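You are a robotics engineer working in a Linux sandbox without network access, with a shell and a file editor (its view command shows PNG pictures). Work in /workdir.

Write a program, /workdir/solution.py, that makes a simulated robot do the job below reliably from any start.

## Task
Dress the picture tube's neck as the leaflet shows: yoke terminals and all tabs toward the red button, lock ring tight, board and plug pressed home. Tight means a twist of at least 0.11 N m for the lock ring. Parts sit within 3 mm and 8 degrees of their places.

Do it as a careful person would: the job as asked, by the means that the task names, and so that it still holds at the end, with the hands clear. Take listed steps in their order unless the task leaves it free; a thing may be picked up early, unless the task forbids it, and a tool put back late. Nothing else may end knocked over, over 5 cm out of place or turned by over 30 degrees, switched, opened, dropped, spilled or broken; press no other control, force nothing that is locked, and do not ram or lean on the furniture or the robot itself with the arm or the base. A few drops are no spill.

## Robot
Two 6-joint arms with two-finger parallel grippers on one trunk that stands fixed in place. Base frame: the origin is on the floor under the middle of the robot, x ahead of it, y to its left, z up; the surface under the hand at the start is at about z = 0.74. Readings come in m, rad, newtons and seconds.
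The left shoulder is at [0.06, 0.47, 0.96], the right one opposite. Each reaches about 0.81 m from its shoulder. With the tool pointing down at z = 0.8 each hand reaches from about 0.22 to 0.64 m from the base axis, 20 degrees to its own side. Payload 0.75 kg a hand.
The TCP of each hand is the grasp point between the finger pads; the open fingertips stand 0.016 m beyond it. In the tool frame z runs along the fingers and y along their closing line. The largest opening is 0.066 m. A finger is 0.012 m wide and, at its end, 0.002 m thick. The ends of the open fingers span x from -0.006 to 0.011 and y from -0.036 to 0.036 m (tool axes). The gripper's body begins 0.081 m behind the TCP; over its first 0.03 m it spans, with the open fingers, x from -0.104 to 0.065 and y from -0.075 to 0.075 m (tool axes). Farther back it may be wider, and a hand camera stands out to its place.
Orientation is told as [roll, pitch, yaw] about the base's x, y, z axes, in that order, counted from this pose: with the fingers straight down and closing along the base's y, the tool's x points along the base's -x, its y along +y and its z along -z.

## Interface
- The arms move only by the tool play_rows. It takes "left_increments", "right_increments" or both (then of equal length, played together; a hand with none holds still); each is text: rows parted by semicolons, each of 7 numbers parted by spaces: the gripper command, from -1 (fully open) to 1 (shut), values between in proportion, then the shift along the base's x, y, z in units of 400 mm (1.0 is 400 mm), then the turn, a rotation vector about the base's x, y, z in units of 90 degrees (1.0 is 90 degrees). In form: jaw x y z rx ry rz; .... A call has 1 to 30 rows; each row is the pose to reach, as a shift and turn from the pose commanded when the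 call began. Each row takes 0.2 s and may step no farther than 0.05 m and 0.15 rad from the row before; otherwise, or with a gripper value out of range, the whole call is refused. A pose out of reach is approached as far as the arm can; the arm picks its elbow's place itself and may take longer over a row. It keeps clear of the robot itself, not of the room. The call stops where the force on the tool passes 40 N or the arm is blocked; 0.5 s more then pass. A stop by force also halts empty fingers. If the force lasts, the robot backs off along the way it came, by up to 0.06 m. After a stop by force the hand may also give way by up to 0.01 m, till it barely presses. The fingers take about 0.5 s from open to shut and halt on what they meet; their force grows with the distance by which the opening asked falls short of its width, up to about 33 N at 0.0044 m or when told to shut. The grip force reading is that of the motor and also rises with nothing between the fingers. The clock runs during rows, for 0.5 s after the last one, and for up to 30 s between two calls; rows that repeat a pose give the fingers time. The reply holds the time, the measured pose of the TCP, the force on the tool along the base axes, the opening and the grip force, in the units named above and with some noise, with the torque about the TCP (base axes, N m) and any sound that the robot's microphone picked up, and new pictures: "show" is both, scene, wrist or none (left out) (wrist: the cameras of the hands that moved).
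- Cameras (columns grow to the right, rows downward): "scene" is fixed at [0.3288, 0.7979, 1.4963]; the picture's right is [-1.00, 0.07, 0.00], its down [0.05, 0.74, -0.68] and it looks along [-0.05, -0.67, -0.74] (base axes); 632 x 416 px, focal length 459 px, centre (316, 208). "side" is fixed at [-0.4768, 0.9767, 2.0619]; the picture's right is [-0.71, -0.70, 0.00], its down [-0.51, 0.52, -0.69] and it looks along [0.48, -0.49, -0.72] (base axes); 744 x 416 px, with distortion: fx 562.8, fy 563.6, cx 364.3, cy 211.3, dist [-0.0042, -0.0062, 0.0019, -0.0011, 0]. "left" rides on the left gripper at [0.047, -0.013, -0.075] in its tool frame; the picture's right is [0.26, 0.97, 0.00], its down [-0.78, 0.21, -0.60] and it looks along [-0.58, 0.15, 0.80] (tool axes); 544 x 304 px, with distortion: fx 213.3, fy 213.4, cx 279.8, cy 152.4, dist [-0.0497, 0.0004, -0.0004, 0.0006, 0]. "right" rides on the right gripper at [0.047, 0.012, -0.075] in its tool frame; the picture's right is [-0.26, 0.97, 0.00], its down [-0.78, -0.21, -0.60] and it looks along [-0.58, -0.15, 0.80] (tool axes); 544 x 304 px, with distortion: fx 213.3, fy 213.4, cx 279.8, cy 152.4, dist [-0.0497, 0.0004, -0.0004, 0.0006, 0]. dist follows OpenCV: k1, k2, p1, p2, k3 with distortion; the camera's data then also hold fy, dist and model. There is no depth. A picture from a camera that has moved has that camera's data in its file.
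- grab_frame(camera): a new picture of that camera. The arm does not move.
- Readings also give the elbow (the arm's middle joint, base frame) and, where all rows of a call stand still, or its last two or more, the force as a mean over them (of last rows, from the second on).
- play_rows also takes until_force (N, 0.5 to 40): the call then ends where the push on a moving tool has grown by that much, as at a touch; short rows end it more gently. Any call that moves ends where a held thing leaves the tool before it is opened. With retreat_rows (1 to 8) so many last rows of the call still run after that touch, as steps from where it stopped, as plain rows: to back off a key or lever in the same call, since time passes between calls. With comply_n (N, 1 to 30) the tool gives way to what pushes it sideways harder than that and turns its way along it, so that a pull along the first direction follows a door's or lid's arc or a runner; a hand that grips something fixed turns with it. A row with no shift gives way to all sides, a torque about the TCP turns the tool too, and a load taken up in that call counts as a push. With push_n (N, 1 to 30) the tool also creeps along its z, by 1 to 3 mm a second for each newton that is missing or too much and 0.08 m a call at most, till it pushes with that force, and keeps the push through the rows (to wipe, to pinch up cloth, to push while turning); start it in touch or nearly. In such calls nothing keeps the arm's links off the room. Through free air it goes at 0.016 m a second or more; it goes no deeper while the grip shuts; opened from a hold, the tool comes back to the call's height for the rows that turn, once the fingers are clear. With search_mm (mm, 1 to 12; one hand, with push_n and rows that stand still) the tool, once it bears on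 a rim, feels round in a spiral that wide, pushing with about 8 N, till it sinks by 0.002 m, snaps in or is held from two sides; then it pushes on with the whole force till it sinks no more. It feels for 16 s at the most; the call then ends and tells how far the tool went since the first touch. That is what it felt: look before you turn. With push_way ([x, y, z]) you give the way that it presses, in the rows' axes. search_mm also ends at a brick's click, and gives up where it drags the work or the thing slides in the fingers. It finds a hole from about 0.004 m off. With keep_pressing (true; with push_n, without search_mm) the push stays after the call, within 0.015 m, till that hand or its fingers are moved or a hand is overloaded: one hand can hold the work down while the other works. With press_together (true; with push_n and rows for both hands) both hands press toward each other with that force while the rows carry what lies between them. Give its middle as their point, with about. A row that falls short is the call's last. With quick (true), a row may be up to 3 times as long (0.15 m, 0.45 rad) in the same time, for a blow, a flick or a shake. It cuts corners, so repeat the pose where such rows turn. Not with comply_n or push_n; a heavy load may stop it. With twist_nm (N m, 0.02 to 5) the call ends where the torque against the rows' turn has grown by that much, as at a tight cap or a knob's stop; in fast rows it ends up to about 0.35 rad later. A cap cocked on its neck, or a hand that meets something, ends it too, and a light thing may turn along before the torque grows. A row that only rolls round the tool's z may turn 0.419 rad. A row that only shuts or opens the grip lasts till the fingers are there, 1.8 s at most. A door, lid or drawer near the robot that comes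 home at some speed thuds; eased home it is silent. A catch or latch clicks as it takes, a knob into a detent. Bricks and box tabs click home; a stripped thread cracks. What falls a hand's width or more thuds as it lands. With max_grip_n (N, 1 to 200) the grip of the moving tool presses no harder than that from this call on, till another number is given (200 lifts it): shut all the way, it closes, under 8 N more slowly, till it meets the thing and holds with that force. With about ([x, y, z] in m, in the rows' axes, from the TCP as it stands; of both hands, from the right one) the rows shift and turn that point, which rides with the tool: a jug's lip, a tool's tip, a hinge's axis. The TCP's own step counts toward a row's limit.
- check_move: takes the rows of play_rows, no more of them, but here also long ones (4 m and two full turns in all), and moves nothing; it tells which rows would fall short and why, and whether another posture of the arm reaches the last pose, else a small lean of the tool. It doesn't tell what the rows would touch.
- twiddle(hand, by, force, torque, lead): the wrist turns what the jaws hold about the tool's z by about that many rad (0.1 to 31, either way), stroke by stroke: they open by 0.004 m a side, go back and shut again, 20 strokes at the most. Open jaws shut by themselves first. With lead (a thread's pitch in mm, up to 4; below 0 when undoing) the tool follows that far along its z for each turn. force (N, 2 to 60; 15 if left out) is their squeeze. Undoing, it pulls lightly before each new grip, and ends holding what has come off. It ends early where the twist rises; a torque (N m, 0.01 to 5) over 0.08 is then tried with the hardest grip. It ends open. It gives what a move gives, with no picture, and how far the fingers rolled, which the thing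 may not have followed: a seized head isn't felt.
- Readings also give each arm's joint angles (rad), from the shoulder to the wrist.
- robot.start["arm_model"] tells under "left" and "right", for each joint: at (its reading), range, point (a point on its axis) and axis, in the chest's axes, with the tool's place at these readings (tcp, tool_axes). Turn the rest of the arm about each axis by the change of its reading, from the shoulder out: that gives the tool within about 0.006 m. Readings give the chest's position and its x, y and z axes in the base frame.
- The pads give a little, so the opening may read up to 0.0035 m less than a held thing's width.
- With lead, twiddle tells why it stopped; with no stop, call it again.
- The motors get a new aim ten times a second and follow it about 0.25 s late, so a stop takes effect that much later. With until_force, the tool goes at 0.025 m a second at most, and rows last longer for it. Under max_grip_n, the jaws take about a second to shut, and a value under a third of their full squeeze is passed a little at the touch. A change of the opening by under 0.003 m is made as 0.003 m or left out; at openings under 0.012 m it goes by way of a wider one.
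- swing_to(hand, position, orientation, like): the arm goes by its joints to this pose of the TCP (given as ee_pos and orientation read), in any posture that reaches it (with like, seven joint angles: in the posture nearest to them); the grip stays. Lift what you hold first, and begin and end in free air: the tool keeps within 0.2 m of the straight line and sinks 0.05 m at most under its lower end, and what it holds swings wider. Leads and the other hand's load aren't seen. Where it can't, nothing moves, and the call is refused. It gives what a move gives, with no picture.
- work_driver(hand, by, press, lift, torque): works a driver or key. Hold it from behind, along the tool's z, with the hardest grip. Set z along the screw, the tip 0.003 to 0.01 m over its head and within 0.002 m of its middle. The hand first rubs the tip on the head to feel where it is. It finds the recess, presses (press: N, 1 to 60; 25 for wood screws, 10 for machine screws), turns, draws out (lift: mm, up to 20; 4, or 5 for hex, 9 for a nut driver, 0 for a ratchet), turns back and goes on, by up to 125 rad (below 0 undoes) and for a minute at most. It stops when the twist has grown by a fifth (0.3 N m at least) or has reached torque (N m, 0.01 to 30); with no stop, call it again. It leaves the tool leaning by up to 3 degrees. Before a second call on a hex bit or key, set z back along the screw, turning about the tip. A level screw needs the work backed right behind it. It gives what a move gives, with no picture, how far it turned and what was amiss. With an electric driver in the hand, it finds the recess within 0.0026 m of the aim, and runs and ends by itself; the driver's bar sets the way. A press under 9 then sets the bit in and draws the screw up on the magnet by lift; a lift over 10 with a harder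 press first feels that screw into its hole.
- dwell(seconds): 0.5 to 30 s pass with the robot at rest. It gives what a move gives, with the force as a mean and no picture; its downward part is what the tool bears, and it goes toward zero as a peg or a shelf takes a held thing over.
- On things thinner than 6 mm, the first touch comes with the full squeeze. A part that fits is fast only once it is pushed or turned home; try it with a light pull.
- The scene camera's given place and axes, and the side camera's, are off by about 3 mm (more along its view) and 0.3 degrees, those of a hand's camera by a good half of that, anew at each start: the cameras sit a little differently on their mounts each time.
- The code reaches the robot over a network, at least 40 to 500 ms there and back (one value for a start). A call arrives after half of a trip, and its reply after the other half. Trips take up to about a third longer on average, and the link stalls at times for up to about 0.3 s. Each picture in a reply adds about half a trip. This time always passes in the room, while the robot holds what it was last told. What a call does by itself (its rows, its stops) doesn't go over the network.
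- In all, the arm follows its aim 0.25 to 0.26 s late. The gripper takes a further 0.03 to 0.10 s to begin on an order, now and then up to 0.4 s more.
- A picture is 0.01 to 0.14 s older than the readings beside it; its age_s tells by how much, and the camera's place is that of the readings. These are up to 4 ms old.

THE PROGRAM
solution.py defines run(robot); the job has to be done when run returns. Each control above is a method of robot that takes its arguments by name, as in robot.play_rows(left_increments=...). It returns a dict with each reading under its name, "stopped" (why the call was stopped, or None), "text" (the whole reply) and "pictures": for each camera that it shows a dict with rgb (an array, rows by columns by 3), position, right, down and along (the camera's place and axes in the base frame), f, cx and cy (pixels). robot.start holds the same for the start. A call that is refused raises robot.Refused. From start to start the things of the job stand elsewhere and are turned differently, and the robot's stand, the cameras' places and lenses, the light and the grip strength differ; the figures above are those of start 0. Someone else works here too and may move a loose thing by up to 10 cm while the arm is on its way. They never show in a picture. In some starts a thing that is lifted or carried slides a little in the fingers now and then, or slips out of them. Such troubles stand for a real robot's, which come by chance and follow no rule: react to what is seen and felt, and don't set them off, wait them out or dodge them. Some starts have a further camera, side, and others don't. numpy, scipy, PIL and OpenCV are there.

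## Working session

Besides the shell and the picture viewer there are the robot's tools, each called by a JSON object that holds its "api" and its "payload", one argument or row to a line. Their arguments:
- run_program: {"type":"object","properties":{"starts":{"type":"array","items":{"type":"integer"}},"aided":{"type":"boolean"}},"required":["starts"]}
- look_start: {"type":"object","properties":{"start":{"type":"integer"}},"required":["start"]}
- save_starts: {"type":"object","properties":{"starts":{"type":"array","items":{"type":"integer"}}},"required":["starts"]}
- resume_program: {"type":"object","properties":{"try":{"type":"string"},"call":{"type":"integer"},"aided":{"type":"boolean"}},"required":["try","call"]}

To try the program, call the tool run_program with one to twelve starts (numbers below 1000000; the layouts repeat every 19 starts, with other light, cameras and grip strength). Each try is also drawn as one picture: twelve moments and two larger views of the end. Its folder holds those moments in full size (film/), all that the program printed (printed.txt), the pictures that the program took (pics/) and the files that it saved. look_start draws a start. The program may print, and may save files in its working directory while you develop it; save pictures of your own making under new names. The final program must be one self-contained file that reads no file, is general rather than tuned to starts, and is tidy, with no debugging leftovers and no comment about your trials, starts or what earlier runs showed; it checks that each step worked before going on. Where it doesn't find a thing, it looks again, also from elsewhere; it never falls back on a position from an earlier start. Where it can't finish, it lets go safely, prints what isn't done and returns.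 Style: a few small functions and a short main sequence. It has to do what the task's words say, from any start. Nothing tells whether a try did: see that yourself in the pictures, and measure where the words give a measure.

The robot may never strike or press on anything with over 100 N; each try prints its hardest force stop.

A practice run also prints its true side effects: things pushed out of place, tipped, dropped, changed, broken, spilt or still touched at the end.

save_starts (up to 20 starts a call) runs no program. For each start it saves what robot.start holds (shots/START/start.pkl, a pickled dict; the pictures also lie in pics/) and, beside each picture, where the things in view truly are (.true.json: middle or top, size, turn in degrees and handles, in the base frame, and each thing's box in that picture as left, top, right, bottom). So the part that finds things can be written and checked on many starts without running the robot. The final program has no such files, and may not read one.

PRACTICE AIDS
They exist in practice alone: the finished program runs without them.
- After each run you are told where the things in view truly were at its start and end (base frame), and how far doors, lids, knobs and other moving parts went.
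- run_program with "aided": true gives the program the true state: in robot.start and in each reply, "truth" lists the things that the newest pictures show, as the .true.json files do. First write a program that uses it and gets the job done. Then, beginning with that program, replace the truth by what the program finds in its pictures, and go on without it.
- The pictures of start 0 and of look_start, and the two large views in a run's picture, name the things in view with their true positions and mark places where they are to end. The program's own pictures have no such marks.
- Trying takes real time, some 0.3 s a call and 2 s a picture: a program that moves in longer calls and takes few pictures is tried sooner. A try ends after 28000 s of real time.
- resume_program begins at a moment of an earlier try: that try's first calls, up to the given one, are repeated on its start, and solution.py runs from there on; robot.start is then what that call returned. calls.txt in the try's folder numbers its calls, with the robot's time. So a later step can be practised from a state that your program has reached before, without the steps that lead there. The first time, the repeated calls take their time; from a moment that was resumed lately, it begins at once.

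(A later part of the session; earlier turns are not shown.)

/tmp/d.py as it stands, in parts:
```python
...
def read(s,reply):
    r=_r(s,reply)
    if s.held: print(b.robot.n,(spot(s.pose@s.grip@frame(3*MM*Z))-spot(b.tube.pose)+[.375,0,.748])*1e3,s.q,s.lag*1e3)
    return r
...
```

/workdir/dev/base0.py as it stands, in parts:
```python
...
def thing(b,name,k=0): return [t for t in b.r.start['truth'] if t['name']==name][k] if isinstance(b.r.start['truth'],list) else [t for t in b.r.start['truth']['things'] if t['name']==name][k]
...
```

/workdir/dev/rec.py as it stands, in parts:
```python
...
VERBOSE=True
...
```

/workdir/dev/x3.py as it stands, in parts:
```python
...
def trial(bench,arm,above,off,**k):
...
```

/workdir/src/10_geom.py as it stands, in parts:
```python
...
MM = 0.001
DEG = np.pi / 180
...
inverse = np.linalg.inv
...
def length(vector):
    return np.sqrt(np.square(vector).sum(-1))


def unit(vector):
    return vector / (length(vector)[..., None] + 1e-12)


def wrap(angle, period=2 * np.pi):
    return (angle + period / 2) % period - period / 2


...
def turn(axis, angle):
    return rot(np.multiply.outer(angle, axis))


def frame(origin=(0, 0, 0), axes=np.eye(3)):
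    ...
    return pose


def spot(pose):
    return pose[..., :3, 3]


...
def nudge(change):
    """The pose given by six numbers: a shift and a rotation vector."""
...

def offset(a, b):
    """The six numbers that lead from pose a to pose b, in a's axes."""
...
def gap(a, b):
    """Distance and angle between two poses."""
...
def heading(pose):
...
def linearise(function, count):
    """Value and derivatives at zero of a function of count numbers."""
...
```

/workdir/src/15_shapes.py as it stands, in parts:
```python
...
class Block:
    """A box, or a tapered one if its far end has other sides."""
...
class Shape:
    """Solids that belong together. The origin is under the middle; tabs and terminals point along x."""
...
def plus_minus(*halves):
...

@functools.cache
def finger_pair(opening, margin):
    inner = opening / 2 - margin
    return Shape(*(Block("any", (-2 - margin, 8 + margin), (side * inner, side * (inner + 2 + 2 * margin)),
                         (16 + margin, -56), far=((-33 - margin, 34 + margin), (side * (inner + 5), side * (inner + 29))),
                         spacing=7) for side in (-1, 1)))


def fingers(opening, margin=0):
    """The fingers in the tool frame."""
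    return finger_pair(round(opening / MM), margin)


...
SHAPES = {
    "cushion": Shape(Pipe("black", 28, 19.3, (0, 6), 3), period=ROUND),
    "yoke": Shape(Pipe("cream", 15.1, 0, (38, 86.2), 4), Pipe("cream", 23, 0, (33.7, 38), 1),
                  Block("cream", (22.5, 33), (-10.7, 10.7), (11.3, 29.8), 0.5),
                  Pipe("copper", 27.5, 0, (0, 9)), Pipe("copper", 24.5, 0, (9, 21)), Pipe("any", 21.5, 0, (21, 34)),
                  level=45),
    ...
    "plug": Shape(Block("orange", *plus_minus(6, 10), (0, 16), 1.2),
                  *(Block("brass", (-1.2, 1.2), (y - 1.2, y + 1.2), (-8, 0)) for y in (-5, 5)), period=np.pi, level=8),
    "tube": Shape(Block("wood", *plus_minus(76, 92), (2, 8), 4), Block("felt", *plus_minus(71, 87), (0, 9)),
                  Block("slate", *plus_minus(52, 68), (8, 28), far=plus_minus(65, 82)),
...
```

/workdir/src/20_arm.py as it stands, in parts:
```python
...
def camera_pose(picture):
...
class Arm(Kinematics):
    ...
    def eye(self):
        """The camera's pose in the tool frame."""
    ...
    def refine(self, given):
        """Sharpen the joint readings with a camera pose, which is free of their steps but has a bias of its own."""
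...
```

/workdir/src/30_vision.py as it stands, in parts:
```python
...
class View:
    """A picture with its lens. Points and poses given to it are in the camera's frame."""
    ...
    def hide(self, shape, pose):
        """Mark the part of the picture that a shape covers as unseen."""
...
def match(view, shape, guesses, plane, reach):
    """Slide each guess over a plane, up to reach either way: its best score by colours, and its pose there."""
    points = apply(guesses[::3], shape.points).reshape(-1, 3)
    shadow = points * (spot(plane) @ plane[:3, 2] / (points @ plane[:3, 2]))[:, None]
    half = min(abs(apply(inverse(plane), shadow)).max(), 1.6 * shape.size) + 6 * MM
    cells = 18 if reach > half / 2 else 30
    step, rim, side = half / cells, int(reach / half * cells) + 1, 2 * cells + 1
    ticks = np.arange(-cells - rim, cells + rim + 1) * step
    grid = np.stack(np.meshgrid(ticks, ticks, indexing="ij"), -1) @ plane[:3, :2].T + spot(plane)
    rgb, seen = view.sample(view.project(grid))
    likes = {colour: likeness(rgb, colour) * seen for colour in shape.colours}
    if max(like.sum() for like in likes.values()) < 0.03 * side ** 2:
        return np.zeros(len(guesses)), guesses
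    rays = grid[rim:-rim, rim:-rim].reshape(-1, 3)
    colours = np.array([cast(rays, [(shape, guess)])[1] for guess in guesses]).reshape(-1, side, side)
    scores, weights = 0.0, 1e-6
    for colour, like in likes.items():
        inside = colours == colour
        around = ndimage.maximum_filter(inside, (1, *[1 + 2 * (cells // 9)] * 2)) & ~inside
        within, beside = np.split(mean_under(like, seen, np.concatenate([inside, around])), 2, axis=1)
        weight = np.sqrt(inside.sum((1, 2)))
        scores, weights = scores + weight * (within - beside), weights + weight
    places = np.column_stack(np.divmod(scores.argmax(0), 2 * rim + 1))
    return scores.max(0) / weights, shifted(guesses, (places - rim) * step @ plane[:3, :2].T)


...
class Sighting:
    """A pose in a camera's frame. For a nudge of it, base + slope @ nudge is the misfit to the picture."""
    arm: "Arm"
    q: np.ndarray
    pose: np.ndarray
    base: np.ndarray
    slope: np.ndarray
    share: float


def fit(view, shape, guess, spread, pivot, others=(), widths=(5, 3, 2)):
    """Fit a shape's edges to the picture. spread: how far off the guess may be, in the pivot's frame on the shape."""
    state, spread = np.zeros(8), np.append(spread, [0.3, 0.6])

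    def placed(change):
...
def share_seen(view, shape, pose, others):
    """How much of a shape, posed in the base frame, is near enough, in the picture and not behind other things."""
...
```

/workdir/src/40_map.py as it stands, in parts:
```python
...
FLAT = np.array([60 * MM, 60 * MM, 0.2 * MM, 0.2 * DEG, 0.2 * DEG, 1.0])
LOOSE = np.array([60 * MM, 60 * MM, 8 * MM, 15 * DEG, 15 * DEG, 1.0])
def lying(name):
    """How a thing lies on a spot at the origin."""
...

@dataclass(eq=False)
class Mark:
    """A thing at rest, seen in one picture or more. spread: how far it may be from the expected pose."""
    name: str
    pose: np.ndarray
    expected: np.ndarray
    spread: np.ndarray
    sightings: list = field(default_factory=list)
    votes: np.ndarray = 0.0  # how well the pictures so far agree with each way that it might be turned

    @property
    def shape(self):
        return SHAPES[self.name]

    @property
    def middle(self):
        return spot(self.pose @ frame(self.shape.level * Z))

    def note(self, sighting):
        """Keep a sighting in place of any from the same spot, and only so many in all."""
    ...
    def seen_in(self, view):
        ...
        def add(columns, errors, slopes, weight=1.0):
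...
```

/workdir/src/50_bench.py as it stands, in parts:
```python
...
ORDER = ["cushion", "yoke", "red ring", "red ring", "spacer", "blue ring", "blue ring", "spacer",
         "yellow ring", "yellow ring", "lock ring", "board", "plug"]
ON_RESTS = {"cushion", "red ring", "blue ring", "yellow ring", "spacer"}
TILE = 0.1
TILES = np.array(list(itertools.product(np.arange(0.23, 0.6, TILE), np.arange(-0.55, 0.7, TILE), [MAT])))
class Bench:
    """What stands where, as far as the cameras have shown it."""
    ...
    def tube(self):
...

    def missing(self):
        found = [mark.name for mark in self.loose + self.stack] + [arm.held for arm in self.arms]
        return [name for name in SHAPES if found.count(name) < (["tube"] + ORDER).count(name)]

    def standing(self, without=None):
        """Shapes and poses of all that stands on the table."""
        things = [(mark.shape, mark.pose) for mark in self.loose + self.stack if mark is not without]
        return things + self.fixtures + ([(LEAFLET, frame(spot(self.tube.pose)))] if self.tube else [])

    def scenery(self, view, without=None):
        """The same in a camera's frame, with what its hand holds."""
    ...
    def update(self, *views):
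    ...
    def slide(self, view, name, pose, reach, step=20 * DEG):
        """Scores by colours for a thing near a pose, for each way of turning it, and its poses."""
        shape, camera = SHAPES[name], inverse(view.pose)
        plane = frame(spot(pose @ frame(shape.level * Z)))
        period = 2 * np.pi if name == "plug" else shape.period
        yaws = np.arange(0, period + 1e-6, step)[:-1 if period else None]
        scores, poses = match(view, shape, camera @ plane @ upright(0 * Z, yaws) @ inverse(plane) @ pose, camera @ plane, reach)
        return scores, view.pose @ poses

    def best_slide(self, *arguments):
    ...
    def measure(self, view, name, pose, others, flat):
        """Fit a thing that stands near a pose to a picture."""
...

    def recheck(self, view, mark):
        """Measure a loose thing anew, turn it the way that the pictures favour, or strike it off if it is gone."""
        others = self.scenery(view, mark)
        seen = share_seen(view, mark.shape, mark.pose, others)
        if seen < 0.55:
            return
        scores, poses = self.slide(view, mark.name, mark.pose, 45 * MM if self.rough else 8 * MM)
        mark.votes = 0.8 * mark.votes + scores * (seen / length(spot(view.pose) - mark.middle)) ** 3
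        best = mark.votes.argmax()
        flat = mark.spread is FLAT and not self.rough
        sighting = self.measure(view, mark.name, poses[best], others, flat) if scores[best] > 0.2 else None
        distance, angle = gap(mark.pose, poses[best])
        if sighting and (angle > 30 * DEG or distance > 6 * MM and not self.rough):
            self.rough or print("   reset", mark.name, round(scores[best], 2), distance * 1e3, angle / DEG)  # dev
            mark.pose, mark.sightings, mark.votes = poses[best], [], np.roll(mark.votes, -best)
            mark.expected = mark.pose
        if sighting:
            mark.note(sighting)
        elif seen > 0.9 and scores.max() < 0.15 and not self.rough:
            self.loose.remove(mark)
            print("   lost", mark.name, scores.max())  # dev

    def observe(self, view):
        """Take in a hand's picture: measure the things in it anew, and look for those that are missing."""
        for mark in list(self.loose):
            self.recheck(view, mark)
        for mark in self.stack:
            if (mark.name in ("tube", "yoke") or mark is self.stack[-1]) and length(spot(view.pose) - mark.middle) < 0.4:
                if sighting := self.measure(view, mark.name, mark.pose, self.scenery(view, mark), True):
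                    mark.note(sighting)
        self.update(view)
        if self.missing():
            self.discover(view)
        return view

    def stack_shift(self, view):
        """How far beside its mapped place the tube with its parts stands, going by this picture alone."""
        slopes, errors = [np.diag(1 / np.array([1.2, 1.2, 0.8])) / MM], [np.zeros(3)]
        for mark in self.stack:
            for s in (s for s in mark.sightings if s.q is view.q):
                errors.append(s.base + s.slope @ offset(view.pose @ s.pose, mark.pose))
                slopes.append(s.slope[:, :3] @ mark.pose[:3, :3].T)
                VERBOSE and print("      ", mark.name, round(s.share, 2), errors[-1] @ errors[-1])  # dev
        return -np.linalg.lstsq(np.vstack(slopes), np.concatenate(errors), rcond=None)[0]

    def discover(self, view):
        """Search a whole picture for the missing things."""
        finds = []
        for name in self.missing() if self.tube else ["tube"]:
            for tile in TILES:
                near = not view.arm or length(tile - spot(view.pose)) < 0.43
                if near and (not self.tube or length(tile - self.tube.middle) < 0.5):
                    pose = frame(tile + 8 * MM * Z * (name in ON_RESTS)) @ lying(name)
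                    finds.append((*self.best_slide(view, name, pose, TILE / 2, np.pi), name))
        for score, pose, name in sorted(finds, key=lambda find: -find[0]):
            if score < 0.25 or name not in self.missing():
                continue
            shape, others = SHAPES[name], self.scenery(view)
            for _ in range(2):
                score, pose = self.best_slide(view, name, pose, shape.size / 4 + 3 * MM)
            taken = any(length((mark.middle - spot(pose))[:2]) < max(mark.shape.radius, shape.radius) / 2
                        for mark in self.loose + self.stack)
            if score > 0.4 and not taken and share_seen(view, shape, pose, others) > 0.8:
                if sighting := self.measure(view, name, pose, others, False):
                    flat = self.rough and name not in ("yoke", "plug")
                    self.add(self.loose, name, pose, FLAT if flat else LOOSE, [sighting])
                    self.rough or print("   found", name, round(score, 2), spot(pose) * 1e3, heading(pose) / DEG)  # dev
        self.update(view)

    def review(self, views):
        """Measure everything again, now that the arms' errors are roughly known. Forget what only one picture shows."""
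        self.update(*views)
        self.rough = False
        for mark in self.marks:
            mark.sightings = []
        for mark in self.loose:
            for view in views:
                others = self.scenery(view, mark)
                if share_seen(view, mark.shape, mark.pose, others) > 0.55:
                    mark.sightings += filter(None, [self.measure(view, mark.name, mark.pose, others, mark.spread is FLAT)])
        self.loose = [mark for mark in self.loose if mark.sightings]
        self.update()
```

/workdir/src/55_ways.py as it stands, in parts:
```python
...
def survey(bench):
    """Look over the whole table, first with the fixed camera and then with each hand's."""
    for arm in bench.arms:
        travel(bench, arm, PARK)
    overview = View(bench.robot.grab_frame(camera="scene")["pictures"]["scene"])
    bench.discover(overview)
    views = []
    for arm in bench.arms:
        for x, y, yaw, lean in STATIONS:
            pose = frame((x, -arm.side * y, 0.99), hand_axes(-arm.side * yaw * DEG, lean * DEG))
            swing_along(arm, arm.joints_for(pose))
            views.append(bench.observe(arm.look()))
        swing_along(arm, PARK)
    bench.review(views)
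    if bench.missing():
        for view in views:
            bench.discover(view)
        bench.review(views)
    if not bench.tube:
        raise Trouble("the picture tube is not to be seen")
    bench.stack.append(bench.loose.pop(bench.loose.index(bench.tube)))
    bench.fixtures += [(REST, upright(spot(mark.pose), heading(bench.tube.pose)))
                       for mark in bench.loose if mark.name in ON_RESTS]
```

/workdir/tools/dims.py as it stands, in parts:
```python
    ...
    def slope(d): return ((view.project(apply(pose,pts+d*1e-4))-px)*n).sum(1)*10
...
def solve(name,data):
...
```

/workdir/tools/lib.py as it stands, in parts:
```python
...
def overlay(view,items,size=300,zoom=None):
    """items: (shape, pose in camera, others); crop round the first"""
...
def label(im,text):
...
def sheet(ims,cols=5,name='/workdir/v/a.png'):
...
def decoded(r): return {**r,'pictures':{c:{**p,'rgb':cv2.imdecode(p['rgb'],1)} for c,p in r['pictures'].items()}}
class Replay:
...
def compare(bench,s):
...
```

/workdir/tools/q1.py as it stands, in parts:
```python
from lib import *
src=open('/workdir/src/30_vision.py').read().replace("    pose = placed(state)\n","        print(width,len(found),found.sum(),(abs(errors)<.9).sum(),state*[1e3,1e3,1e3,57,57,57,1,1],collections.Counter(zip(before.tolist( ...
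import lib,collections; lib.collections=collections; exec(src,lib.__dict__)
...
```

```bash
cd /workdir && cp -r src old/src_041 && python3 - <<'E'
import re
p='/workdir/src/50_bench.py'; s=open(p).read()
a=s.index('    def missing(self):'); b=s.index('    def standing(')
s=s[:a]+'''    def missing(self):
        found = [mark.name for mark in self.loose + self.stack] + [arm.held for arm in self.arms]
        return [name for name in dict.fromkeys(["tube"] + ORDER) if found.count(name) < (["tube"] + ORDER).count(name)]

'''+s[b:]
s=s.replace('''ON_RESTS = {"cushion", "red ring", "blue ring", "yellow ring", "spacer"}
''','''MAGNETS = ["red ring", "blue ring", "yellow ring"]
ON_RESTS = {"cushion", "spacer", *MAGNETS}
''')
s=s.replace('''        yaws = np.arange(0, period + 1e-6, step)[:-1 if period else None]
''','''        yaws = wrap(np.arange(0, period - 1e-6, step), period) if period else np.zeros(1)
''')
a=s.index('    def recheck('); b=s.index('    def stack_shift(')
s=s[:a]+'''    def recheck(self, view, mark):
        """Measure a loose thing anew, turn it the way that the pictures favour, or strike it off if it is gone."""
        others = self.scenery(view, mark)
        seen = share_seen(view, mark.shape, mark.pose, others)
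        if seen < 0.55:
            return
        scores, poses = self.slide(view, mark.name, mark.pose, 45 * MM if self.rough else 9 * MM)
        mark.votes = 0.8 * mark.votes + scores * (seen / length(spot(view.pose) - mark.middle)) ** 3
        best = 0 if mark.examined else mark.votes.argmax()
        flat = mark.spread is FLAT and not self.rough
        if scores[best] > 0.2 and (sighting := self.measure(view, mark.name, poses[best], others, flat)):
            if gap(mark.pose, poses[best])[1] > 30 * DEG:
                self.rough or print("   turned", mark.name, round(scores[best], 2), gap(mark.pose, poses[best])[1] / DEG)  # dev
                mark.pose, mark.sightings, mark.votes = poses[best], [], np.roll(mark.votes, -best)
                mark.expected = mark.pose
            mark.note(sighting)
        elif seen > 0.9 and scores.max() < 0.15 and not self.rough:
            self.loose.remove(mark)
            print("   lost", mark.name, scores.max())  # dev

    def observe(self, view):
        """Take in a hand's picture: measure the things in it anew, and look for those that are missing."""
        for mark in list(self.loose):
            self.recheck(view, mark)
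        for mark in self.stack:
            if (mark.name in ("tube", "yoke") or mark is self.stack[-1]) and length(spot(view.pose) - mark.middle) < 0.4:
                if sighting := self.measure(view, mark.name, mark.pose, self.scenery(view, mark), True):
                    mark.note(sighting)
        self.update(view)
        for mark in self.loose:
            if not self.rough and mark.seen_in(view) and length(mark.sightings[-1].misfit(view, mark.pose)) > 12:
                print("   shifted", mark.name, length(mark.sightings[-1].misfit(view, mark.pose)))  # dev
                mark.sightings, mark.spread, mark.examined = mark.sightings[-1:], LOOSE, False
                self.update(view)
        self.discover([view], [name for name in self.missing() if not self.rough or name in ["tube", *MAGNETS]])
        return view

'''+s[b:]
s=s.replace('''errors.append(s.base + s.slope @ offset(view.pose @ s.pose, mark.pose))''','''errors.append(s.misfit(view, mark.pose))''')
a=s.index('    def discover('); b=s.index('    def review(')
s=s[:a]+'''    def candidates(self, view, name):
        """Poses anywhere in a picture where the colours suggest a thing."""
        for tile in TILES:
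            near = not view.arm or length(tile - spot(view.pose)) < 0.43
            if near and (not self.tube or length(tile - self.tube.middle) < 0.55):
                pose = frame(tile + 8 * MM * Z * (name in ON_RESTS)) @ lying(name)
                score, pose = self.best_slide(view, name, pose, TILE / 2, np.pi)
                for _ in range(2 * (score > 0.25)):
                    score, pose = self.best_slide(view, name, pose, SHAPES[name].size / 4 + 3 * MM)
                if score > 0.4 and share_seen(view, SHAPES[name], pose, self.scenery(view)) > 0.8:
                    yield pose

    def discover(self, views, names):
        """Search whole pictures for things. The tall yoke is believed first, then what the pictures agree on best."""
        finds = []
        for view, name in itertools.product(views, names if self.tube else {"tube"} & {*names}):
            for pose in self.candidates(view, name):
                if not any(name == find[1] and length(spot(pose - find[2])) < 10 * MM for find in finds):
                    scores = [self.best_slide(other, name, pose, 12 * MM)[0] for other in views
                              if share_seen(other, SHAPES[name], pose, self.scenery(other)) > 0.7]
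                    finds += [(sum(scores) / (len(scores) + 0.2), name, pose, view)]
        wanted = set(names)
        for score, name, pose, view in sorted(finds, key=lambda find: (find[1] != "yoke", -find[0])):
            taken = any(length((mark.middle - spot(pose))[:2]) < max(mark.shape.radius, SHAPES[name].radius) / 2
                        for mark in self.loose + self.stack)
            if score > 0.33 and name in wanted and not taken:
                if sighting := self.measure(view, name, pose, self.scenery(view), False):
                    self.add(self.loose, name, pose, FLAT if self.rough else LOOSE, [sighting])
                    wanted -= {name} - {*self.missing()}
                    self.rough or print("   found", name, round(score, 2), spot(pose) * 1e3, heading(pose) / DEG)  # dev
                    self.update(*views)

    def identify(self, views, mark):
        """Settle how a thing lies by trying every way on close pictures. Tells how well the best one agrees with them."""
        shape, middle, eyes = mark.shape, mark.middle, np.array([spot(view.pose) for view in views])
        for axes, reach in ((attitudes(mark.name)[::5], 35 * MM), (attitudes(mark.name), 7 * MM)):
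            scores, rays = 0, []
            for view in views:
                camera = inverse(view.pose)
                score, poses = match(view, shape, camera @ frame(middle, axes) @ frame(-shape.level * Z),
                                     camera @ frame(middle), reach)
                scores = scores + score / len(views)
                rays.append(unit(spot(poses @ frame(shape.level * Z))) @ camera[:3, :3])
            across = np.eye(3) - np.einsum("vgi,vgj->gvij", rays, rays)
            middles = middle + np.linalg.solve(across.sum(1) + 0.01 * np.eye(3),
                                               np.einsum("gvij,vj->gi", across, eyes - middle)[..., None])[..., 0]
            middle = middles[scores.argmax()]
        trials = []
        for i in np.argsort(-scores)[:8]:
            pose = frame(middles[i], axes[i]) @ frame(-shape.level * Z)
            for _ in range(3):
                pairs = [(view, sighting) for view in views
                         if (sighting := self.measure(view, mark.name, pose, self.scenery(view, mark), False))]
                errors, slopes = linearise(lambda steps: np.hstack(
                    [steps / LOOSE] + [sighting.misfit(view, pose @ nudge(steps)) for view, sighting in pairs]), 6)
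                pose = pose @ nudge(-np.linalg.lstsq(slopes, errors, rcond=None)[0])
            score = sum(sighting.share / (1 + np.square(sighting.misfit(view, pose)).sum() / 100) +
                        match(view, shape, inverse(view.pose) @ pose[None], inverse(view.pose) @ frame(middle), 0)[0][0]
                        for view, sighting in pairs) / len(views) / 2
            trials.append((score, pose, [sighting for _, sighting in pairs]))
        VERBOSE and print("   identify", scores.max(), [(round(t[0], 2), round(gap(t[1], trials[0][1])[1] / DEG)) for t in trials])  # dev
        score, mark.pose, mark.sightings = max(trials, key=lambda trial: trial[0])
        mark.expected, mark.spread, mark.examined = mark.pose, LOOSE, True
        self.update()
        return score

'''+s[b:]
open(p,'w').write(s)
p='/workdir/src/30_vision.py'; s=open(p).read()
s=s.replace('''    share: float

''','''    share: float

    def misfit(self, view, pose):
        """The misfit for a pose in the base frame."""
        return self.base + offset(view.pose @ self.pose, pose) @ self.slope.T

''')
open(p,'w').write(s)
p='/workdir/src/40_map.py'; s=open(p).read()
s=s.replace('''@dataclass(eq=False)
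class Mark''','''@functools.cache
def attitudes(name):
    """Rotations that cover all the ways in which a thing could lie. Rings look the same upside down."""
    shape, step = SHAPES[name], 22.5 * DEG
    return np.array([turn(Z, toward) @ turn(Y, tip) @ turn(Z, spin)
                     for tip in np.arange(5 if shape.height < 13 * MM else 9) * step
                     for toward in np.linspace(0, 2 * np.pi, 1 + int(15.5 * np.sin(tip) + 0.01), endpoint=False)
                     for spin in np.arange(0, max(shape.period, step) - 1e-6, step)])


@dataclass(eq=False)
class Mark''')
s=s.replace('''might be turned
''','''might be turned
    examined: bool = False
''')
open(p,'w').write(s)
p='/workdir/src/15_shapes.py'; s=open(p).read()
s=s.replace('''    "tube": Shape(''','''    "holder": Shape(Block("wood", *plus_minus(11, 15), (0, 10), 1)  , period=np.pi),
    "tube": Shape('''.replace(')  ,','),'))
open(p,'w').write(s)
p='/workdir/src/55_ways.py'; s=open(p).read()
s=s.replace("bench.discover(overview)",'bench.discover([overview], ["tube"])')
a=s.index('    bench.review(views)\n    if bench.missing'); b=s.index('    if not bench.tube:')
s=s[:a]+'''    bench.review(views)
    bench.discover(views, bench.missing() + ["holder"])
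    bench.review(views)
'''+s[b:]
open(p,'w').write(s)
E
cat > tools/sv3.py <<'E'
exec(open('/workdir/tools/sv.py').read().split("if __name__")[0])
ims=[]
for s in map(int,sys.argv[1:]):
    t=time.time(); r=Replay(f'041_start{s}'); b=Bench(r); survey(b); print('start',s,'%.0fs'%(time.time()-t))
    H=[m for m in b.loose if m.name=='holder']; print(' holder',[offset(b.tube.pose,m.pose)*[1e3,1e3,1e3,57,57,57] for m in H]); b.loose=[m for m in b.loose if m not in H]
    compare(b,s); b.loose+=H
    views=[]
    for n,k,rep in r.R[r.n+1:]:
        if n=='grab_frame':
            arm=[a for a in b.arms if a.name==k['camera']][0]; pic=decoded(rep)['pictures'][arm.name]; arm.refine(camera_pose(pic)); v=View(pic,arm); v.hide(fingers(arm.width,2),inverse(arm.eye)); views.append(b.observe(v))
        elif not isinstance(rep,str):
            for a in b.arms: a.read(rep)
    b.update(*views); m=[m for m in b.loose if m.name=='plug'][0]; VERBOSE=True; t=time.time(); sc=b.identify(views[:3],m); VERBOSE=False; print(' score %.2f %.0fs'%(sc,time.time()-t)); b.update(*views)
    b.loose=[m for m in b.loose if m not in H]; os.environ['ALL']='1'; keep=b.loose; b.loose=[m]; compare(b,s); del os.environ['ALL']; b.loose=keep
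    for v in views[:3]: ims.append(label(overlay(v,[(m.shape,inverse(v.pose)@m.pose,b.scenery(v,m))],200),f'{s}'))
    pickle.dump((b.arms[0].errors,b.arms[1].errors),open(f'/workdir/v/e{s}.pkl','wb'))
sheet(ims,6,f'/workdir/v/a{sys.argv[1]}.png')
E
(python3 tools/sv3.py 19 21 23 26 > v/o1.txt 2>&1 & python3 tools/sv3.py 28 29 33 37 > v/o2.txt 2>&1; wait); cat v/o1.txt v/o2.txt | sed 's/np.float64//g' | grep -v "tube shift.*cushion"
```

```text
   found yoke 0.68 [474.8  369.82 748.  ] 119.99999999999802
   found holder 0.73 [ 512.21 -124.13  748.  ] -8.309191124125178e-16
   found cushion 0.65 [340.46 310.18 756.  ] -1.1533086346425948e-14
   found spacer 0.59 [339.91 -11.26 756.  ] 2.228655642658896e-15
   found lock ring 0.56 [441.39   9.42 748.  ] 4.496022981638457e-16
   found spacer 0.55 [426.87 465.63 756.  ] -7.640817598938218e-16
   found board 0.47 [509.74 -31.03 748.  ] 1.2261860229084113e-14
   found plug 0.46 [ 393.54 -139.16  754.  ] -139.97165264196235
start 19 30s
 holder [array([-82.61, 274.28,   2.5 ,   3.87,  -3.61, 177.84])]
 tube shift [ 6.15 -1.59  0.04] missing []
   blue ring    n=3 [-0.4 -1.3 -0.7  0.2 -0.  -0.4] flat
   red ring     n=6 [ 0.6  1.6  0.7  0.2 -0.1  0.2] flat
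   yellow ring  n=4 [ 0.2  1.5  0.5  0.2 -0.  -0.1] flat
   yellow ring  n=5 [-1.  -1.2  0.8 -0.1  0.  -0.2] flat
   yoke         n=3 [ 0.1  0.3  1.9  0.9  0.  -1.2] flat
   cushion      n=3 [-0.1 -0.9 -2.2  1.8 -4.3  0. ] flat
   spacer       n=2 [-1.2 -1.1 -1.6 -0.2 -1.2  0. ] loose
   board        n=1 [ 2.1  3.6  2.5 -2.9 -4.  -1.2] loose
   plug         n=6 [ 5.2  4.6  3.7  6.2 -1.7 -1. ] loose
   turned plug 0.6 179.99999999994276
   turned holder 0.84 79.99999999995997
   identify 0.8052053104746043 [((0.54), 0), ((0.55), 5), ((0.53), 179), ((0.28), 41), ((0.78), 79), ((0.57), 180), ((0.58), 20), ((0.76), 79)]
 score 0.78 10s
   plug         n=3 [-0.9 -0.4  0.6 -0.   0.  -0.2] flat
   tube         n=5 [-0. -0.  0. -0. -0.  0.] flat
   found yoke 0.65 [459.77 406.08 748.  ] 99.99999999998701
   found holder 0.76 [ 452.64 -173.92  748.  ] 7.352448474284404e-16
   found spacer 0.59 [280.3  -59.26 756.  ] -2.0534178771337135e-15
   found board 0.58 [ 426.69 -108.31  748.  ] 1.4092912991644547e-15
   found spacer 0.57 [363.35 417.25 756.  ] 2.013761430443166e-15
   found cushion 0.55 [279.94 261.52 756.  ] -2.0500423113806792e-14
   found lock ring 0.5 [415.01 -40.63 748.  ] -2.0534178771337135e-15
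   found plug 0.48 [ 298.32 -271.42  754.  ] -159.9949227052493
start 21 29s
 holder [array([-82.09, 275.91,   7.18,  14.03,  -4.29, 178.43])]
 tube shift [-5.65  1.72  0.04] missing []
   blue ring    n=5 [-0.9  1.4 -0.7 -0.1  0.2 -0.3] flat
   yellow ring  n=5 [ 1.1 -1.3 -0.7  0.1 -0.1  0.6] flat
   red ring     n=6 [-1.3  1.  -0.5 -0.1  0.2 -0.1] flat
   yoke         n=3 [ 1.   2.8  1.2  1.3  0.4 -0.6] flat
   spacer       n=4 [-0.7  0.9 -2.2 -2.7  1.   0. ] flat
   board        n=6 [-1.7  1.4 -0.4  2.9 -1.7 -1.4] flat
   spacer       n=4 [ 1.2 -0.7 -1.3  2.8  0.   0. ] flat
   lock ring    n=3 [-1.6 -0.2 -2.1 -3.4 -1.1  0. ] flat
   plug         n=4 [  8.4   0.2   2.9  -9.6 -17.7  -1.6] loose
   turned plug 0.67 179.99999999994301
   identify 0.7557260617678069 [((0.49), 0), ((0.61), 176), ((0.58), 176), ((0.63), 176), ((0.64), 83), ((0.59), 37), ((0.59), 176), ((0.56), 174)]
 score 0.64 9s
   plug         n=3 [  3.    0.9  -7.6 -72.2  -1.4  -0.7] loose
   tube         n=7 [0. 0. 0. 0. 0. 0.] flat
   found yoke 0.64 [424.76 415.9  748.  ] -59.99999999998615
   found holder 0.75 [456.79 -74.46 748.  ] 2.750834473517264e-15
   found cushion 0.67 [284.83 359.67 756.  ] 3.4939969036013194e-15
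   found spacer 0.62 [284.29  40.19 756.  ] 8.649373778423801e-15
   found board 0.55 [435.05   5.64 748.  ] 39.99999999999221
   found plug 0.54 [ 366.4  -142.52  754.  ] 0.05925883574314995
   found spacer 0.53 [370.09 513.97 756.  ] 3.4939969036013194e-15
   found lock ring 0.51 [368.76  39.71 748.  ] 1.40092525736888e-15
start 23 26s
 holder [array([-78.56, 274.7 ,   8.25, -18.59,  -0.71, 177.87])]
 tube shift [-1.2   0.43  0.  ] missing []
   blue ring    n=1 [-0.8  0.2 -0.2  0.1  0.   0.4] flat
   yoke         n=3 [ 0.3 -1.1  2.5 -0.8 -0.   1.9] flat
   cushion      n=5 [-0.7  0.5 -0.3  1.9  2.7  0. ] flat
   plug         n=4 [-8.1 -1.   4.9 -4.4 -3.1 -0.4] flat
   spacer       n=1 [-1.4 -0.3 -1.6  0.3  0.6  0. ] loose
   turned plug 0.62 179.9999999999427
   identify 0.7694854795619076 [((0.61), 0), ((0.77), 175), ((0.57), 4), ((0.57), 4), ((0.53), 180), ((0.56), 178), ((0.4), 30), ((0.57), 4)]
 score 0.77 10s
   plug         n=3 [ 0.2  0.5  0.2  0.  -0.   0.5] flat
   tube         n=5 [-0.  0.  0. -0.  0.  0.] flat
   found yoke 0.67 [437.94 500.09 748.  ] -19.999999999997748
   found holder 0.8 [ 458.09 -125.98  748.  ] -1.9355293388320065e-15
   found cushion 0.7 [282.67 310.1  756.  ] 2.5775399026242493e-14
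   found spacer 0.66 [283.59 -10.33 756.  ] 9.549588070474285e-15
   found spacer 0.64 [365.47 465.76 756.  ] 1.1865303454787482e-15
   found board 0.59 [425.36   6.89 748.  ] 39.9999999999922
   found lock ring 0.56 [346.44  -9.74 748.  ] -2.1857316965967048e-15
   found plug 0.43 [ 517.43 -152.47  754.  ] -159.9965584006987
start 26 26s
 holder [array([ -81.15,  274.79,    5.56,   -4.66,   -6.86, -177.81])]
 tube shift [-3.6  -0.38  0.05] missing []
   blue ring    n=1 [-0.4  0.3 -0.9  0.1  0.2 -0.6] flat
   red ring     n=5 [-1.3  0.8  0.4  0.1  0.3  0.2] flat
   yoke         n=4 [ 0.9 -1.7 -1.  -1.9 -0.1  1.5] flat
   cushion      n=5 [-0.6  0.5 -2.1  2.1  0.   0. ] flat
   spacer       n=3 [-0.9  0.  -3.3  3.6 -2.2  0. ] flat
   lock ring    n=5 [-0.5  0.6 -0.4 -4.1  1.2  0. ] flat
   plug         n=1 [  5.9   5.3  -5.8   0.7 -12.4 -86.6] loose
   turned plug 0.69 100.00000000002483
   identify 0.7679087181059212 [((0.55), 0), ((0.54), 2), ((0.8), 179), ((0.54), 179), ((0.6), 68), ((0.55), 180), ((0.54), 0), ((0.62), 64)]
 score 0.80 9s
   plug         n=3 [-0.2 -0.3  1.6 -0.3  1.5  0.3] loose
   tube         n=8 [-0. -0.  0.  0.  0.  0.] flat
   found yoke 0.7 [369.22 168.33 748.  ] -1.2418674759272495e-15
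   found holder 0.81 [ 461.35 -271.9   748.  ] -4.035366349435415e-15
   found lock ring 0.67 [261.45 -50.   748.  ] -2.1926436208865414e-16
   found board 0.62 [ 458.63 -211.39  748.  ] -19.999999999997748
   found cushion 0.62 [289.21 162.24 756.  ] 5.2411714348021115e-15
   found spacer 0.61 [ 290.09 -157.98  756.  ] -2.1926436208865414e-16
   found plug 0.56 [ 333.4  -373.37  754.  ] 79.98517206022903
   found spacer 0.52 [369.78 317.87 756.  ] -1.7288620064137934e-15
start 28 32s
 holder [array([ -82.04,  274.96,    8.44,    3.91,   -7.62, -177.41])]
 tube shift [1.39 2.61 0.01] missing []
   blue ring    n=5 [-1.7  0.9 -0.1  0.   0.1 -0.1] flat
   yellow ring  n=4 [ 2.1 -1.2  0.  -0.1 -0.1  0.3] flat
   red ring     n=3 [-2.5  0.8  0.2  0.   0.1 -0.1] flat
   yellow ring  n=6 [-2.1  0.6  0.1  0.   0.2 -0.3] flat
   lock ring    n=4 [-0.7 -0.9 -1.4  0.2  0.1  0. ] flat
   board        n=5 [ 1.9  0.8 -1.1  1.   0.5  0.7] flat
   cushion      n=5 [-0.   0.2 -2.6  1.5 -0.6  0. ] flat
   spacer       n=5 [-1.6  0.7 -1.9  3.2  0.3  0. ] flat
   plug         n=5 [  2.1  -8.4  -1.9 -37.4  -2.6  -0.7] flat
   spacer       n=4 [ 1.3  0.4 -1.2 -2.5  0.4  0. ] flat
   turned plug 0.73 179.9999999999427
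   identify 0.7619530619822448 [((0.86), 0), ((0.63), 70), ((0.86), 180), ((0.85), 0), ((0.63), 70), ((0.63), 180), ((0.64), 180), ((0.64), 70)]
 score 0.86 10s
   plug         n=3 [  0.8  -6.7  -4.2 -66.7   0.    0. ] loose
   tube         n=7 [ 0. -0. -0. -0.  0.  0.] flat
   found yoke 0.63 [376.81 218.07 748.  ] -19.99999999999774
   found holder 0.81 [ 454.41 -281.04  748.  ] -1.3496020680580071e-14
   found lock ring 0.68 [263.61 -36.96 748.  ] 1.9595820457759056e-15
   found cushion 0.62 [289.99 158.17 756.  ] 7.0427913680862084e-15
   found board 0.61 [ 456.13 -185.93  748.  ] -5.1610666019155583e-17
   found spacer 0.59 [ 285.93 -163.41  756.  ] 1.0667582319212167e-16
   found plug 0.58 [ 242.94 -370.13  754.  ] -40.01122038708742
   found spacer 0.53 [375.31 312.34 756.  ] -3.413809653858398e-15
start 29 32s
 holder [array([ -82.24,  275.12,    8.22,    4.06,   -0.98, -178.56])]
 tube shift [ 0.99 -4.95  0.01] missing []
   red ring     n=5 [-1.6 -0.1 -0.4 -0.  -0.1  0.5] flat
   blue ring    n=5 [ 2.2 -0.2 -0.5  0.1  0.1  0.4] flat
   blue ring    n=5 [-2.1  1.2  0.1  0.1  0.1  0.1] flat
   yellow ring  n=5 [ 2.6 -1.4  0.3 -0.1 -0.1  0.8] flat
   red ring     n=4 [-2.7  0.7  0.4  0.1  0.1 -0.1] flat
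   yellow ring  n=6 [-2.3  0.6  0.3  0.1  0.1  0.2] flat
   yoke         n=5 [-1.7  0.2  1.  -0.1  0.3  1.9] flat
   cushion      n=5 [ 0.6 -0.3 -2.8 -1.2  0.3  0. ] flat
   board        n=4 [-2.6 -0.6 -0.6 -0.9 -4.6  2.1] flat
   spacer       n=4 [-1.8  1.1 -1.6 -1.8  0.8  0. ] flat
   plug         n=5 [ 2.7 -1.5 -0.9 -5.8 -0.8  4. ] loose
   spacer       n=4 [ 1.9 -0.9 -0.8  4.5 -1.5  0. ] flat
   identify 0.7865905422695706 [((0.58), 0), ((0.64), 180), ((0.64), 179), ((0.64), 180), ((0.59), 1), ((0.64), 34), ((0.64), 179), ((0.72), 69)]
 score 0.72 9s
   plug         n=3 [  6.6  -5.3  -4.  -43.8  -8.2   0.3] loose
   tube         n=7 [ 0.  0.  0. -0. -0.  0.] flat
   found yoke 0.67 [432.6  375.98 748.  ] -39.999999999992156
   found holder 0.69 [ 506.72 -126.72  748.  ] -4.493817821466603e-16
   found cushion 0.67 [336.59 309.42 756.  ] 2.2939893512601313e-14
   found spacer 0.6 [334.77 -10.91 756.  ] -5.263397163833341e-16
   found spacer 0.58 [423.11 463.15 756.  ] 3.4894566420835334e-15
   found plug 0.52 [ 371.39 -217.07  754.  ] -80.00952528664787
   found board 0.51 [463.71   0.56 748.  ] -79.9999999999835
start 33 22s
 holder [array([ -83.01,  273.65,    2.44,   17.16,   -3.61, -175.66])]
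 tube shift [ 1.09 -2.15  0.08] missing ['lock ring']
   blue ring    n=5 [ 0.3  1.6 -0.  -0.  -0.   0. ] flat
   red ring     n=6 [-0.3  1.8 -0.2 -0.  -0.1  0.3] flat
   yellow ring  n=5 [-0.  -2.  -0.   0.   0.1  0.2] flat
   yoke         n=3 [ -2.4   0.5   2.1   0.2   1.4 -11.7] flat
   spacer       n=3 [-0.3 -1.3 -0.8  2.5 -1.9  0. ] flat
   plug         n=7 [-5.6  3.4  0.5 20.7  8.6 -3.6] loose
   board        n=4 [-1.   1.9  0.3 -0.7 -4.1 -1.9] flat
   turned plug 0.69 179.99999999994262
   identify 0.822955414231947 [((0.6), 0), ((0.58), 180), ((0.83), 174), ((0.61), 180), ((0.61), 180), ((0.52), 179), ((0.56), 7), ((0.6), 179)]
 score 0.83 10s
   plug         n=3 [-0.5 -1.9 -1.2 -2.3 15.1 -1.1] loose
   tube         n=5 [ 0. -0.  0. -0.  0.  0.] flat
   found yoke 0.69 [402.63 197.21 748.  ] -39.999999999992156
   found holder 0.8 [ 449.82 -282.81  748.  ] 2.646147100203236e-16
   found lock ring 0.67 [ 389.18 -169.91  748.  ] -1.452151436164434e-14
   found cushion 0.65 [288.15 157.47 756.  ] -5.997509849301751e-15
   found board 0.63 [ 450.   -188.88  748.  ] -2.6916197674965943e-15
   found spacer 0.63 [ 280.42 -165.95  756.  ] 8.311033644861207e-16
   found spacer 0.53 [374.47 309.21 756.  ] -3.242665847582551e-16
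   found plug 0.5 [ 255.74 -279.47  754.  ] -59.99756716956601
start 37 33s
 holder [array([ -80.77,  275.23,    7.88,    3.59,   -5.51, -177.75])]
 tube shift [-1.31 -6.48 -0.02] missing []
   yellow ring  n=5 [ 0.8 -1.4  0.1 -0.1 -0.2  0.4] flat
   cushion      n=4 [ 0.1 -0.9 -2.1 -2.1  4.5  0. ] flat
   board        n=4 [-1.4  0.2 -0.9 -1.  -2.2  1. ] flat
   spacer       n=4 [-0.6  0.8 -1.1 -1.3  0.1  0. ] flat
   plug         n=4 [ -3.3   6.6  -2.  -24.3  -5.3  -3.2] flat
   turned plug 0.65 179.99999999994276
   identify 0.741196947488142 [((0.74), 0), ((0.54), 179), ((0.66), 180), ((0.67), 116), ((0.73), 1), ((0.49), 179), ((0.53), 177), ((0.57), 34)]
 score 0.74 9s
   plug         n=3 [ -2.6   6.4  -3.8 -45.2   2.3  -0.6] loose
   tube         n=8 [ 0. -0.  0.  0.  0.  0.] flat
```

```bash
cd /workdir && python3 tools/mont.py 1 1.2 v/a19.png v/a28.png
```

```text
(no output)
```

View /workdir/v/a.png

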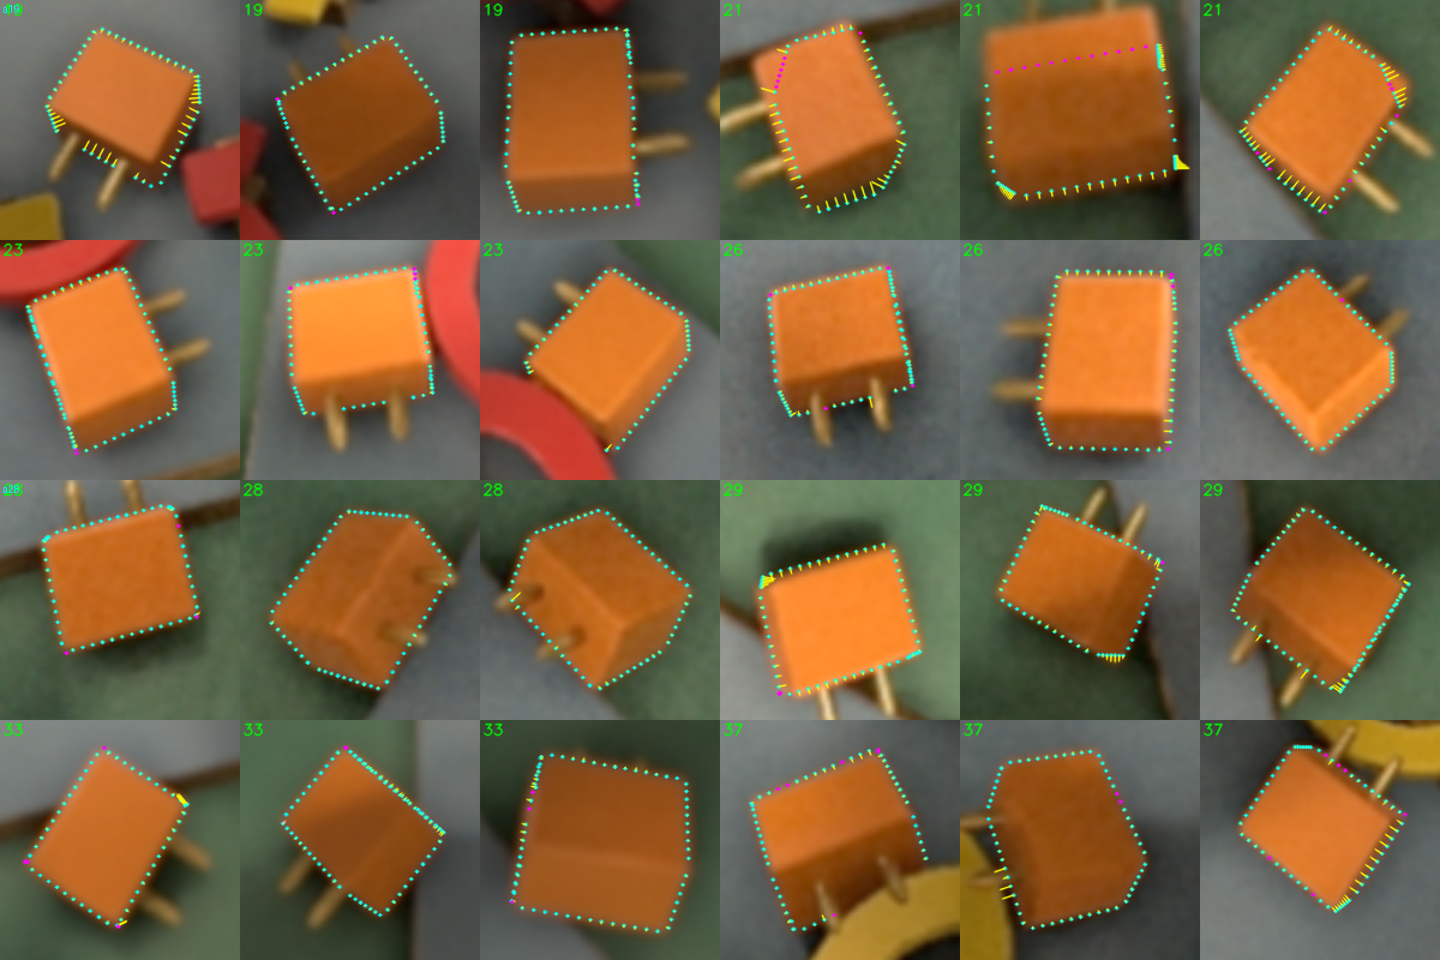

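```bash
cd /workdir && python3 - <<'E'
p='/workdir/src/30_vision.py'; s=open(p).read()
s=s.replace("scores, weights = scores + weight * (within - beside), weights + weight","scores, weights = scores + weight * (within - beside), weights + weight.mean()")
open(p,'w').write(s)
p='/workdir/src/15_shapes.py'; s=open(p).read()
s=s.replace('''(y - 1.2, y + 1.2), (-8, 0)) for y in (-5, 5)), period=np.pi, level=8),''','''(y - 1.2, y + 1.2), (-7.5, 0), 1.2) for y in (-5, 5)),
                  period=np.pi, level=8),''')
open(p,'w').write(s)
p='/workdir/src/50_bench.py'; s=open(p).read()
a=s.index('        trials = []\n'); b=s.index('        mark.expected, mark.spread, mark.examined')
s=s[:a]+'''        starts = []
        for i in np.argsort(-scores)[:60]:
            pose = frame(middles[i], axes[i]) @ frame(-shape.level * Z)
            starts += [pose] * all(gap(pose, other)[1] > 30 * DEG for other in starts)
        trials = [self.fit_together(views, mark, pose) for pose in starts[:10]]
        scores = np.mean([match(view, shape, inverse(view.pose) @ [pose for pose, _, _ in trials],
                                inverse(view.pose) @ frame(middle), 0)[0] for view in views], axis=0)
        VERBOSE and print("   identify", [(round(c, 2), round(t[2], 2), round(gap(t[0], trials[0][0])[1] / DEG)) for c, t in zip(scores, trials)])  # dev
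        mark.pose, mark.sightings, score = trials[np.argmax(2 * scores + [share for _, _, share in trials])]
'''+s[b:]
s=s.replace('''    def identify(''','''    def fit_together(self, views, mark, pose):
        """Fit a thing to several pictures: its pose, the sightings, and the share of its edges that they bear out."""
        for _ in range(3):
            pairs = [(view, sighting) for view in views
                     if (sighting := self.measure(view, mark.name, pose, self.scenery(view, mark), False))]
            errors, slopes = linearise(lambda steps: np.hstack(
                [steps / LOOSE] + [sighting.misfit(view, pose @ nudge(steps)) for view, sighting in pairs]), 6)
            pose = pose @ nudge(-np.linalg.lstsq(slopes, errors, rcond=None)[0])
        share = sum(s.share / np.hypot(1, length(s.misfit(view, pose)) / 20) for view, s in pairs) / len(views)
        return pose, [sighting for _, sighting in pairs], share

    def identify(''')
open(p,'w').write(s)
E
(python3 tools/sv3.py 19 21 23 26 > v/o1.txt 2>&1 & python3 tools/sv3.py 28 29 33 37 > v/o2.txt 2>&1; wait); cat v/o1.txt v/o2.txt | sed 's/np.float64//g' | grep -E "start|missing \['|plug  |identify|score|Error|line"; python3 tools/mont.py 1 1.2 v/a19.png v/a28.png
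```

```text
start 19 24s
   plug         n=5 [ 4.8  4.5  4.7  6.4 -1.5 -0.8] loose
   identify [((0.74), (0.86), 0), ((0.74), (0.82), 2), ((0.73), (0.84), 180), ((0.65), (0.63), 180), ((0.63), (0.68), 180), ((0.64), (0.65), 179), ((0.73), (0.83), 179), ((0.62), (0.49), 42), ((0.61), (0.61), 85), ((0.74), (0.8), 2)]
 score 0.86 11s
 tube shift [ 5.82 -1.83  0.02] missing ['cushion', 'yoke', 'red ring', 'spacer', 'blue ring', 'yellow ring', 'lock ring', 'board']
   plug         n=3 [-0.8 -0.4  0.6 -0.   0.  -0.1] flat
start 21 30s
   plug         n=4 [  8.4   0.3   2.6  -6.5 -19.1  -1.7] loose
   identify [((0.76), (0.85), 0), ((0.76), (0.82), 178), ((0.76), (0.81), 4), ((0.64), (0.63), 179), ((0.64), (0.74), 177), ((0.64), (0.74), 116), ((0.75), (0.84), 178), ((0.76), (0.83), 180), ((0.75), (0.75), 14), ((0.61), (0.58), 54)]
 score 0.85 11s
 tube shift [-5.97  1.51  0.04] missing ['cushion', 'yoke', 'red ring', 'spacer', 'blue ring', 'yellow ring', 'lock ring', 'board']
   plug         n=3 [ 0.7 -0.6 -0.8 -0.1 -0.  -0.4] flat
start 23 28s
   plug         n=5 [-7.9 -0.7  3.6 -0.5 -3.4 -0.4] flat
   identify [((0.72), (0.83), 0), ((0.73), (0.83), 1), ((0.72), (0.84), 1), ((0.73), (0.85), 179), ((0.64), (0.72), 180), ((0.62), (0.69), 174), ((0.73), (0.84), 178), ((0.65), (0.68), 179), ((0.64), (0.67), 180), ((0.73), (0.84), 1)]
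 score 0.85 11s
 tube shift [-0.79  0.09 -0.  ] missing ['cushion', 'yoke', 'red ring', 'spacer', 'blue ring', 'yellow ring', 'lock ring', 'board']
   plug         n=3 [ 0.   0.4 -1.   0.3 -0.1  0.3] loose
start 26 26s
   plug         n=1 [ 2.9  8.5 -2.1  5.1  3.5  1.8] loose
   identify [((0.72), (0.89), 0), ((0.72), (0.89), 180), ((0.67), (0.71), 175), ((0.71), (0.79), 9), ((0.62), (0.67), 180), ((0.62), (0.67), 180), ((0.61), (0.65), 179), ((0.72), (0.89), 0), ((0.72), (0.84), 6), ((0.62), (0.7), 180)]
 score 0.89 11s
 tube shift [-3.65  0.38  0.2 ] missing ['cushion', 'yoke', 'red ring', 'spacer', 'blue ring', 'yellow ring', 'lock ring', 'board']
   plug         n=3 [-0.3 -0.5  0.9  0.  -0.1  0.4] flat
start 28 30s
   plug         n=5 [  2.1  -8.2  -1.5 -28.5   0.4   0.3] flat
   identify [((0.73), (0.81), 0), ((0.74), (0.81), 180), ((0.71), (0.83), 180), ((0.73), (0.82), 1), ((0.72), (0.85), 180), ((0.59), (0.64), 91), ((0.72), (0.82), 180), ((0.62), (0.62), 179), ((0.72), (0.83), 180), ((0.68), (0.45), 70)]
 score 0.85 11s
 tube shift [2.07 2.82 0.09] missing ['cushion', 'yoke', 'red ring', 'spacer', 'blue ring', 'yellow ring', 'lock ring', 'board']
   plug         n=3 [  1.   -6.7  -3.9 -65.2   1.6  -0.5] loose
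start 29 34s
   plug         n=5 [ 2.8 -1.6 -0.7 -4.8 -0.4  3.8] loose
   identify [((0.72), (0.8), 0), ((0.72), (0.79), 1), ((0.71), (0.74), 170), ((0.66), (0.75), 67), ((0.66), (0.72), 178), ((0.65), (0.74), 179), ((0.63), (0.51), 107), ((0.65), (0.69), 179), ((0.66), (0.75), 161), ((0.72), (0.79), 0)]
 score 0.80 11s
 tube shift [ 1.85 -4.13  0.09] missing ['cushion', 'yoke', 'red ring', 'spacer', 'blue ring', 'yellow ring', 'lock ring', 'board']
   plug         n=3 [ 1.  -0.2 -1.4 -0.  17.8 -0.8] loose
start 33 24s
 tube shift [ 0.91 -2.36  0.08] missing ['lock ring']
   plug         n=6 [-0.1 -3.4 -0.9 12.8 -5.5 -2. ] loose
   identify [((0.78), (0.88), 0), ((0.78), (0.87), 180), ((0.67), (0.66), 176), ((0.78), (0.89), 178), ((0.78), (0.89), 179), ((0.68), (0.67), 119), ((0.66), (0.74), 172), ((0.78), (0.86), 0), ((0.78), (0.86), 0), ((0.67), (0.69), 179)]
 score 0.89 10s
 tube shift [ 0.97 -2.39  0.08] missing ['cushion', 'yoke', 'red ring', 'spacer', 'blue ring', 'yellow ring', 'lock ring', 'board']
   plug         n=3 [ -0.5  -2.   -1.3  -0.7 -16.7  -0.8] loose
start 37 34s
   plug         n=4 [ -0.   -1.8  -1.7 -18.1   5.3  -2.5] loose
   identify [((0.68), (0.82), 0), ((0.69), (0.76), 179), ((0.69), (0.76), 66), ((0.68), (0.77), 179), ((0.61), (0.54), 55), ((0.65), (0.77), 180), ((0.68), (0.82), 0), ((0.64), (0.57), 26), ((0.65), (0.77), 179), ((0.65), (0.78), 180)]
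 score 0.82 11s
 tube shift [-1.6  -6.26  0.09] missing ['cushion', 'yoke', 'red ring', 'spacer', 'blue ring', 'yellow ring', 'lock ring', 'board']
   plug         n=3 [ 0.4 -0.6 -1.1 -1.5 -1.4 -0.3] loose
```

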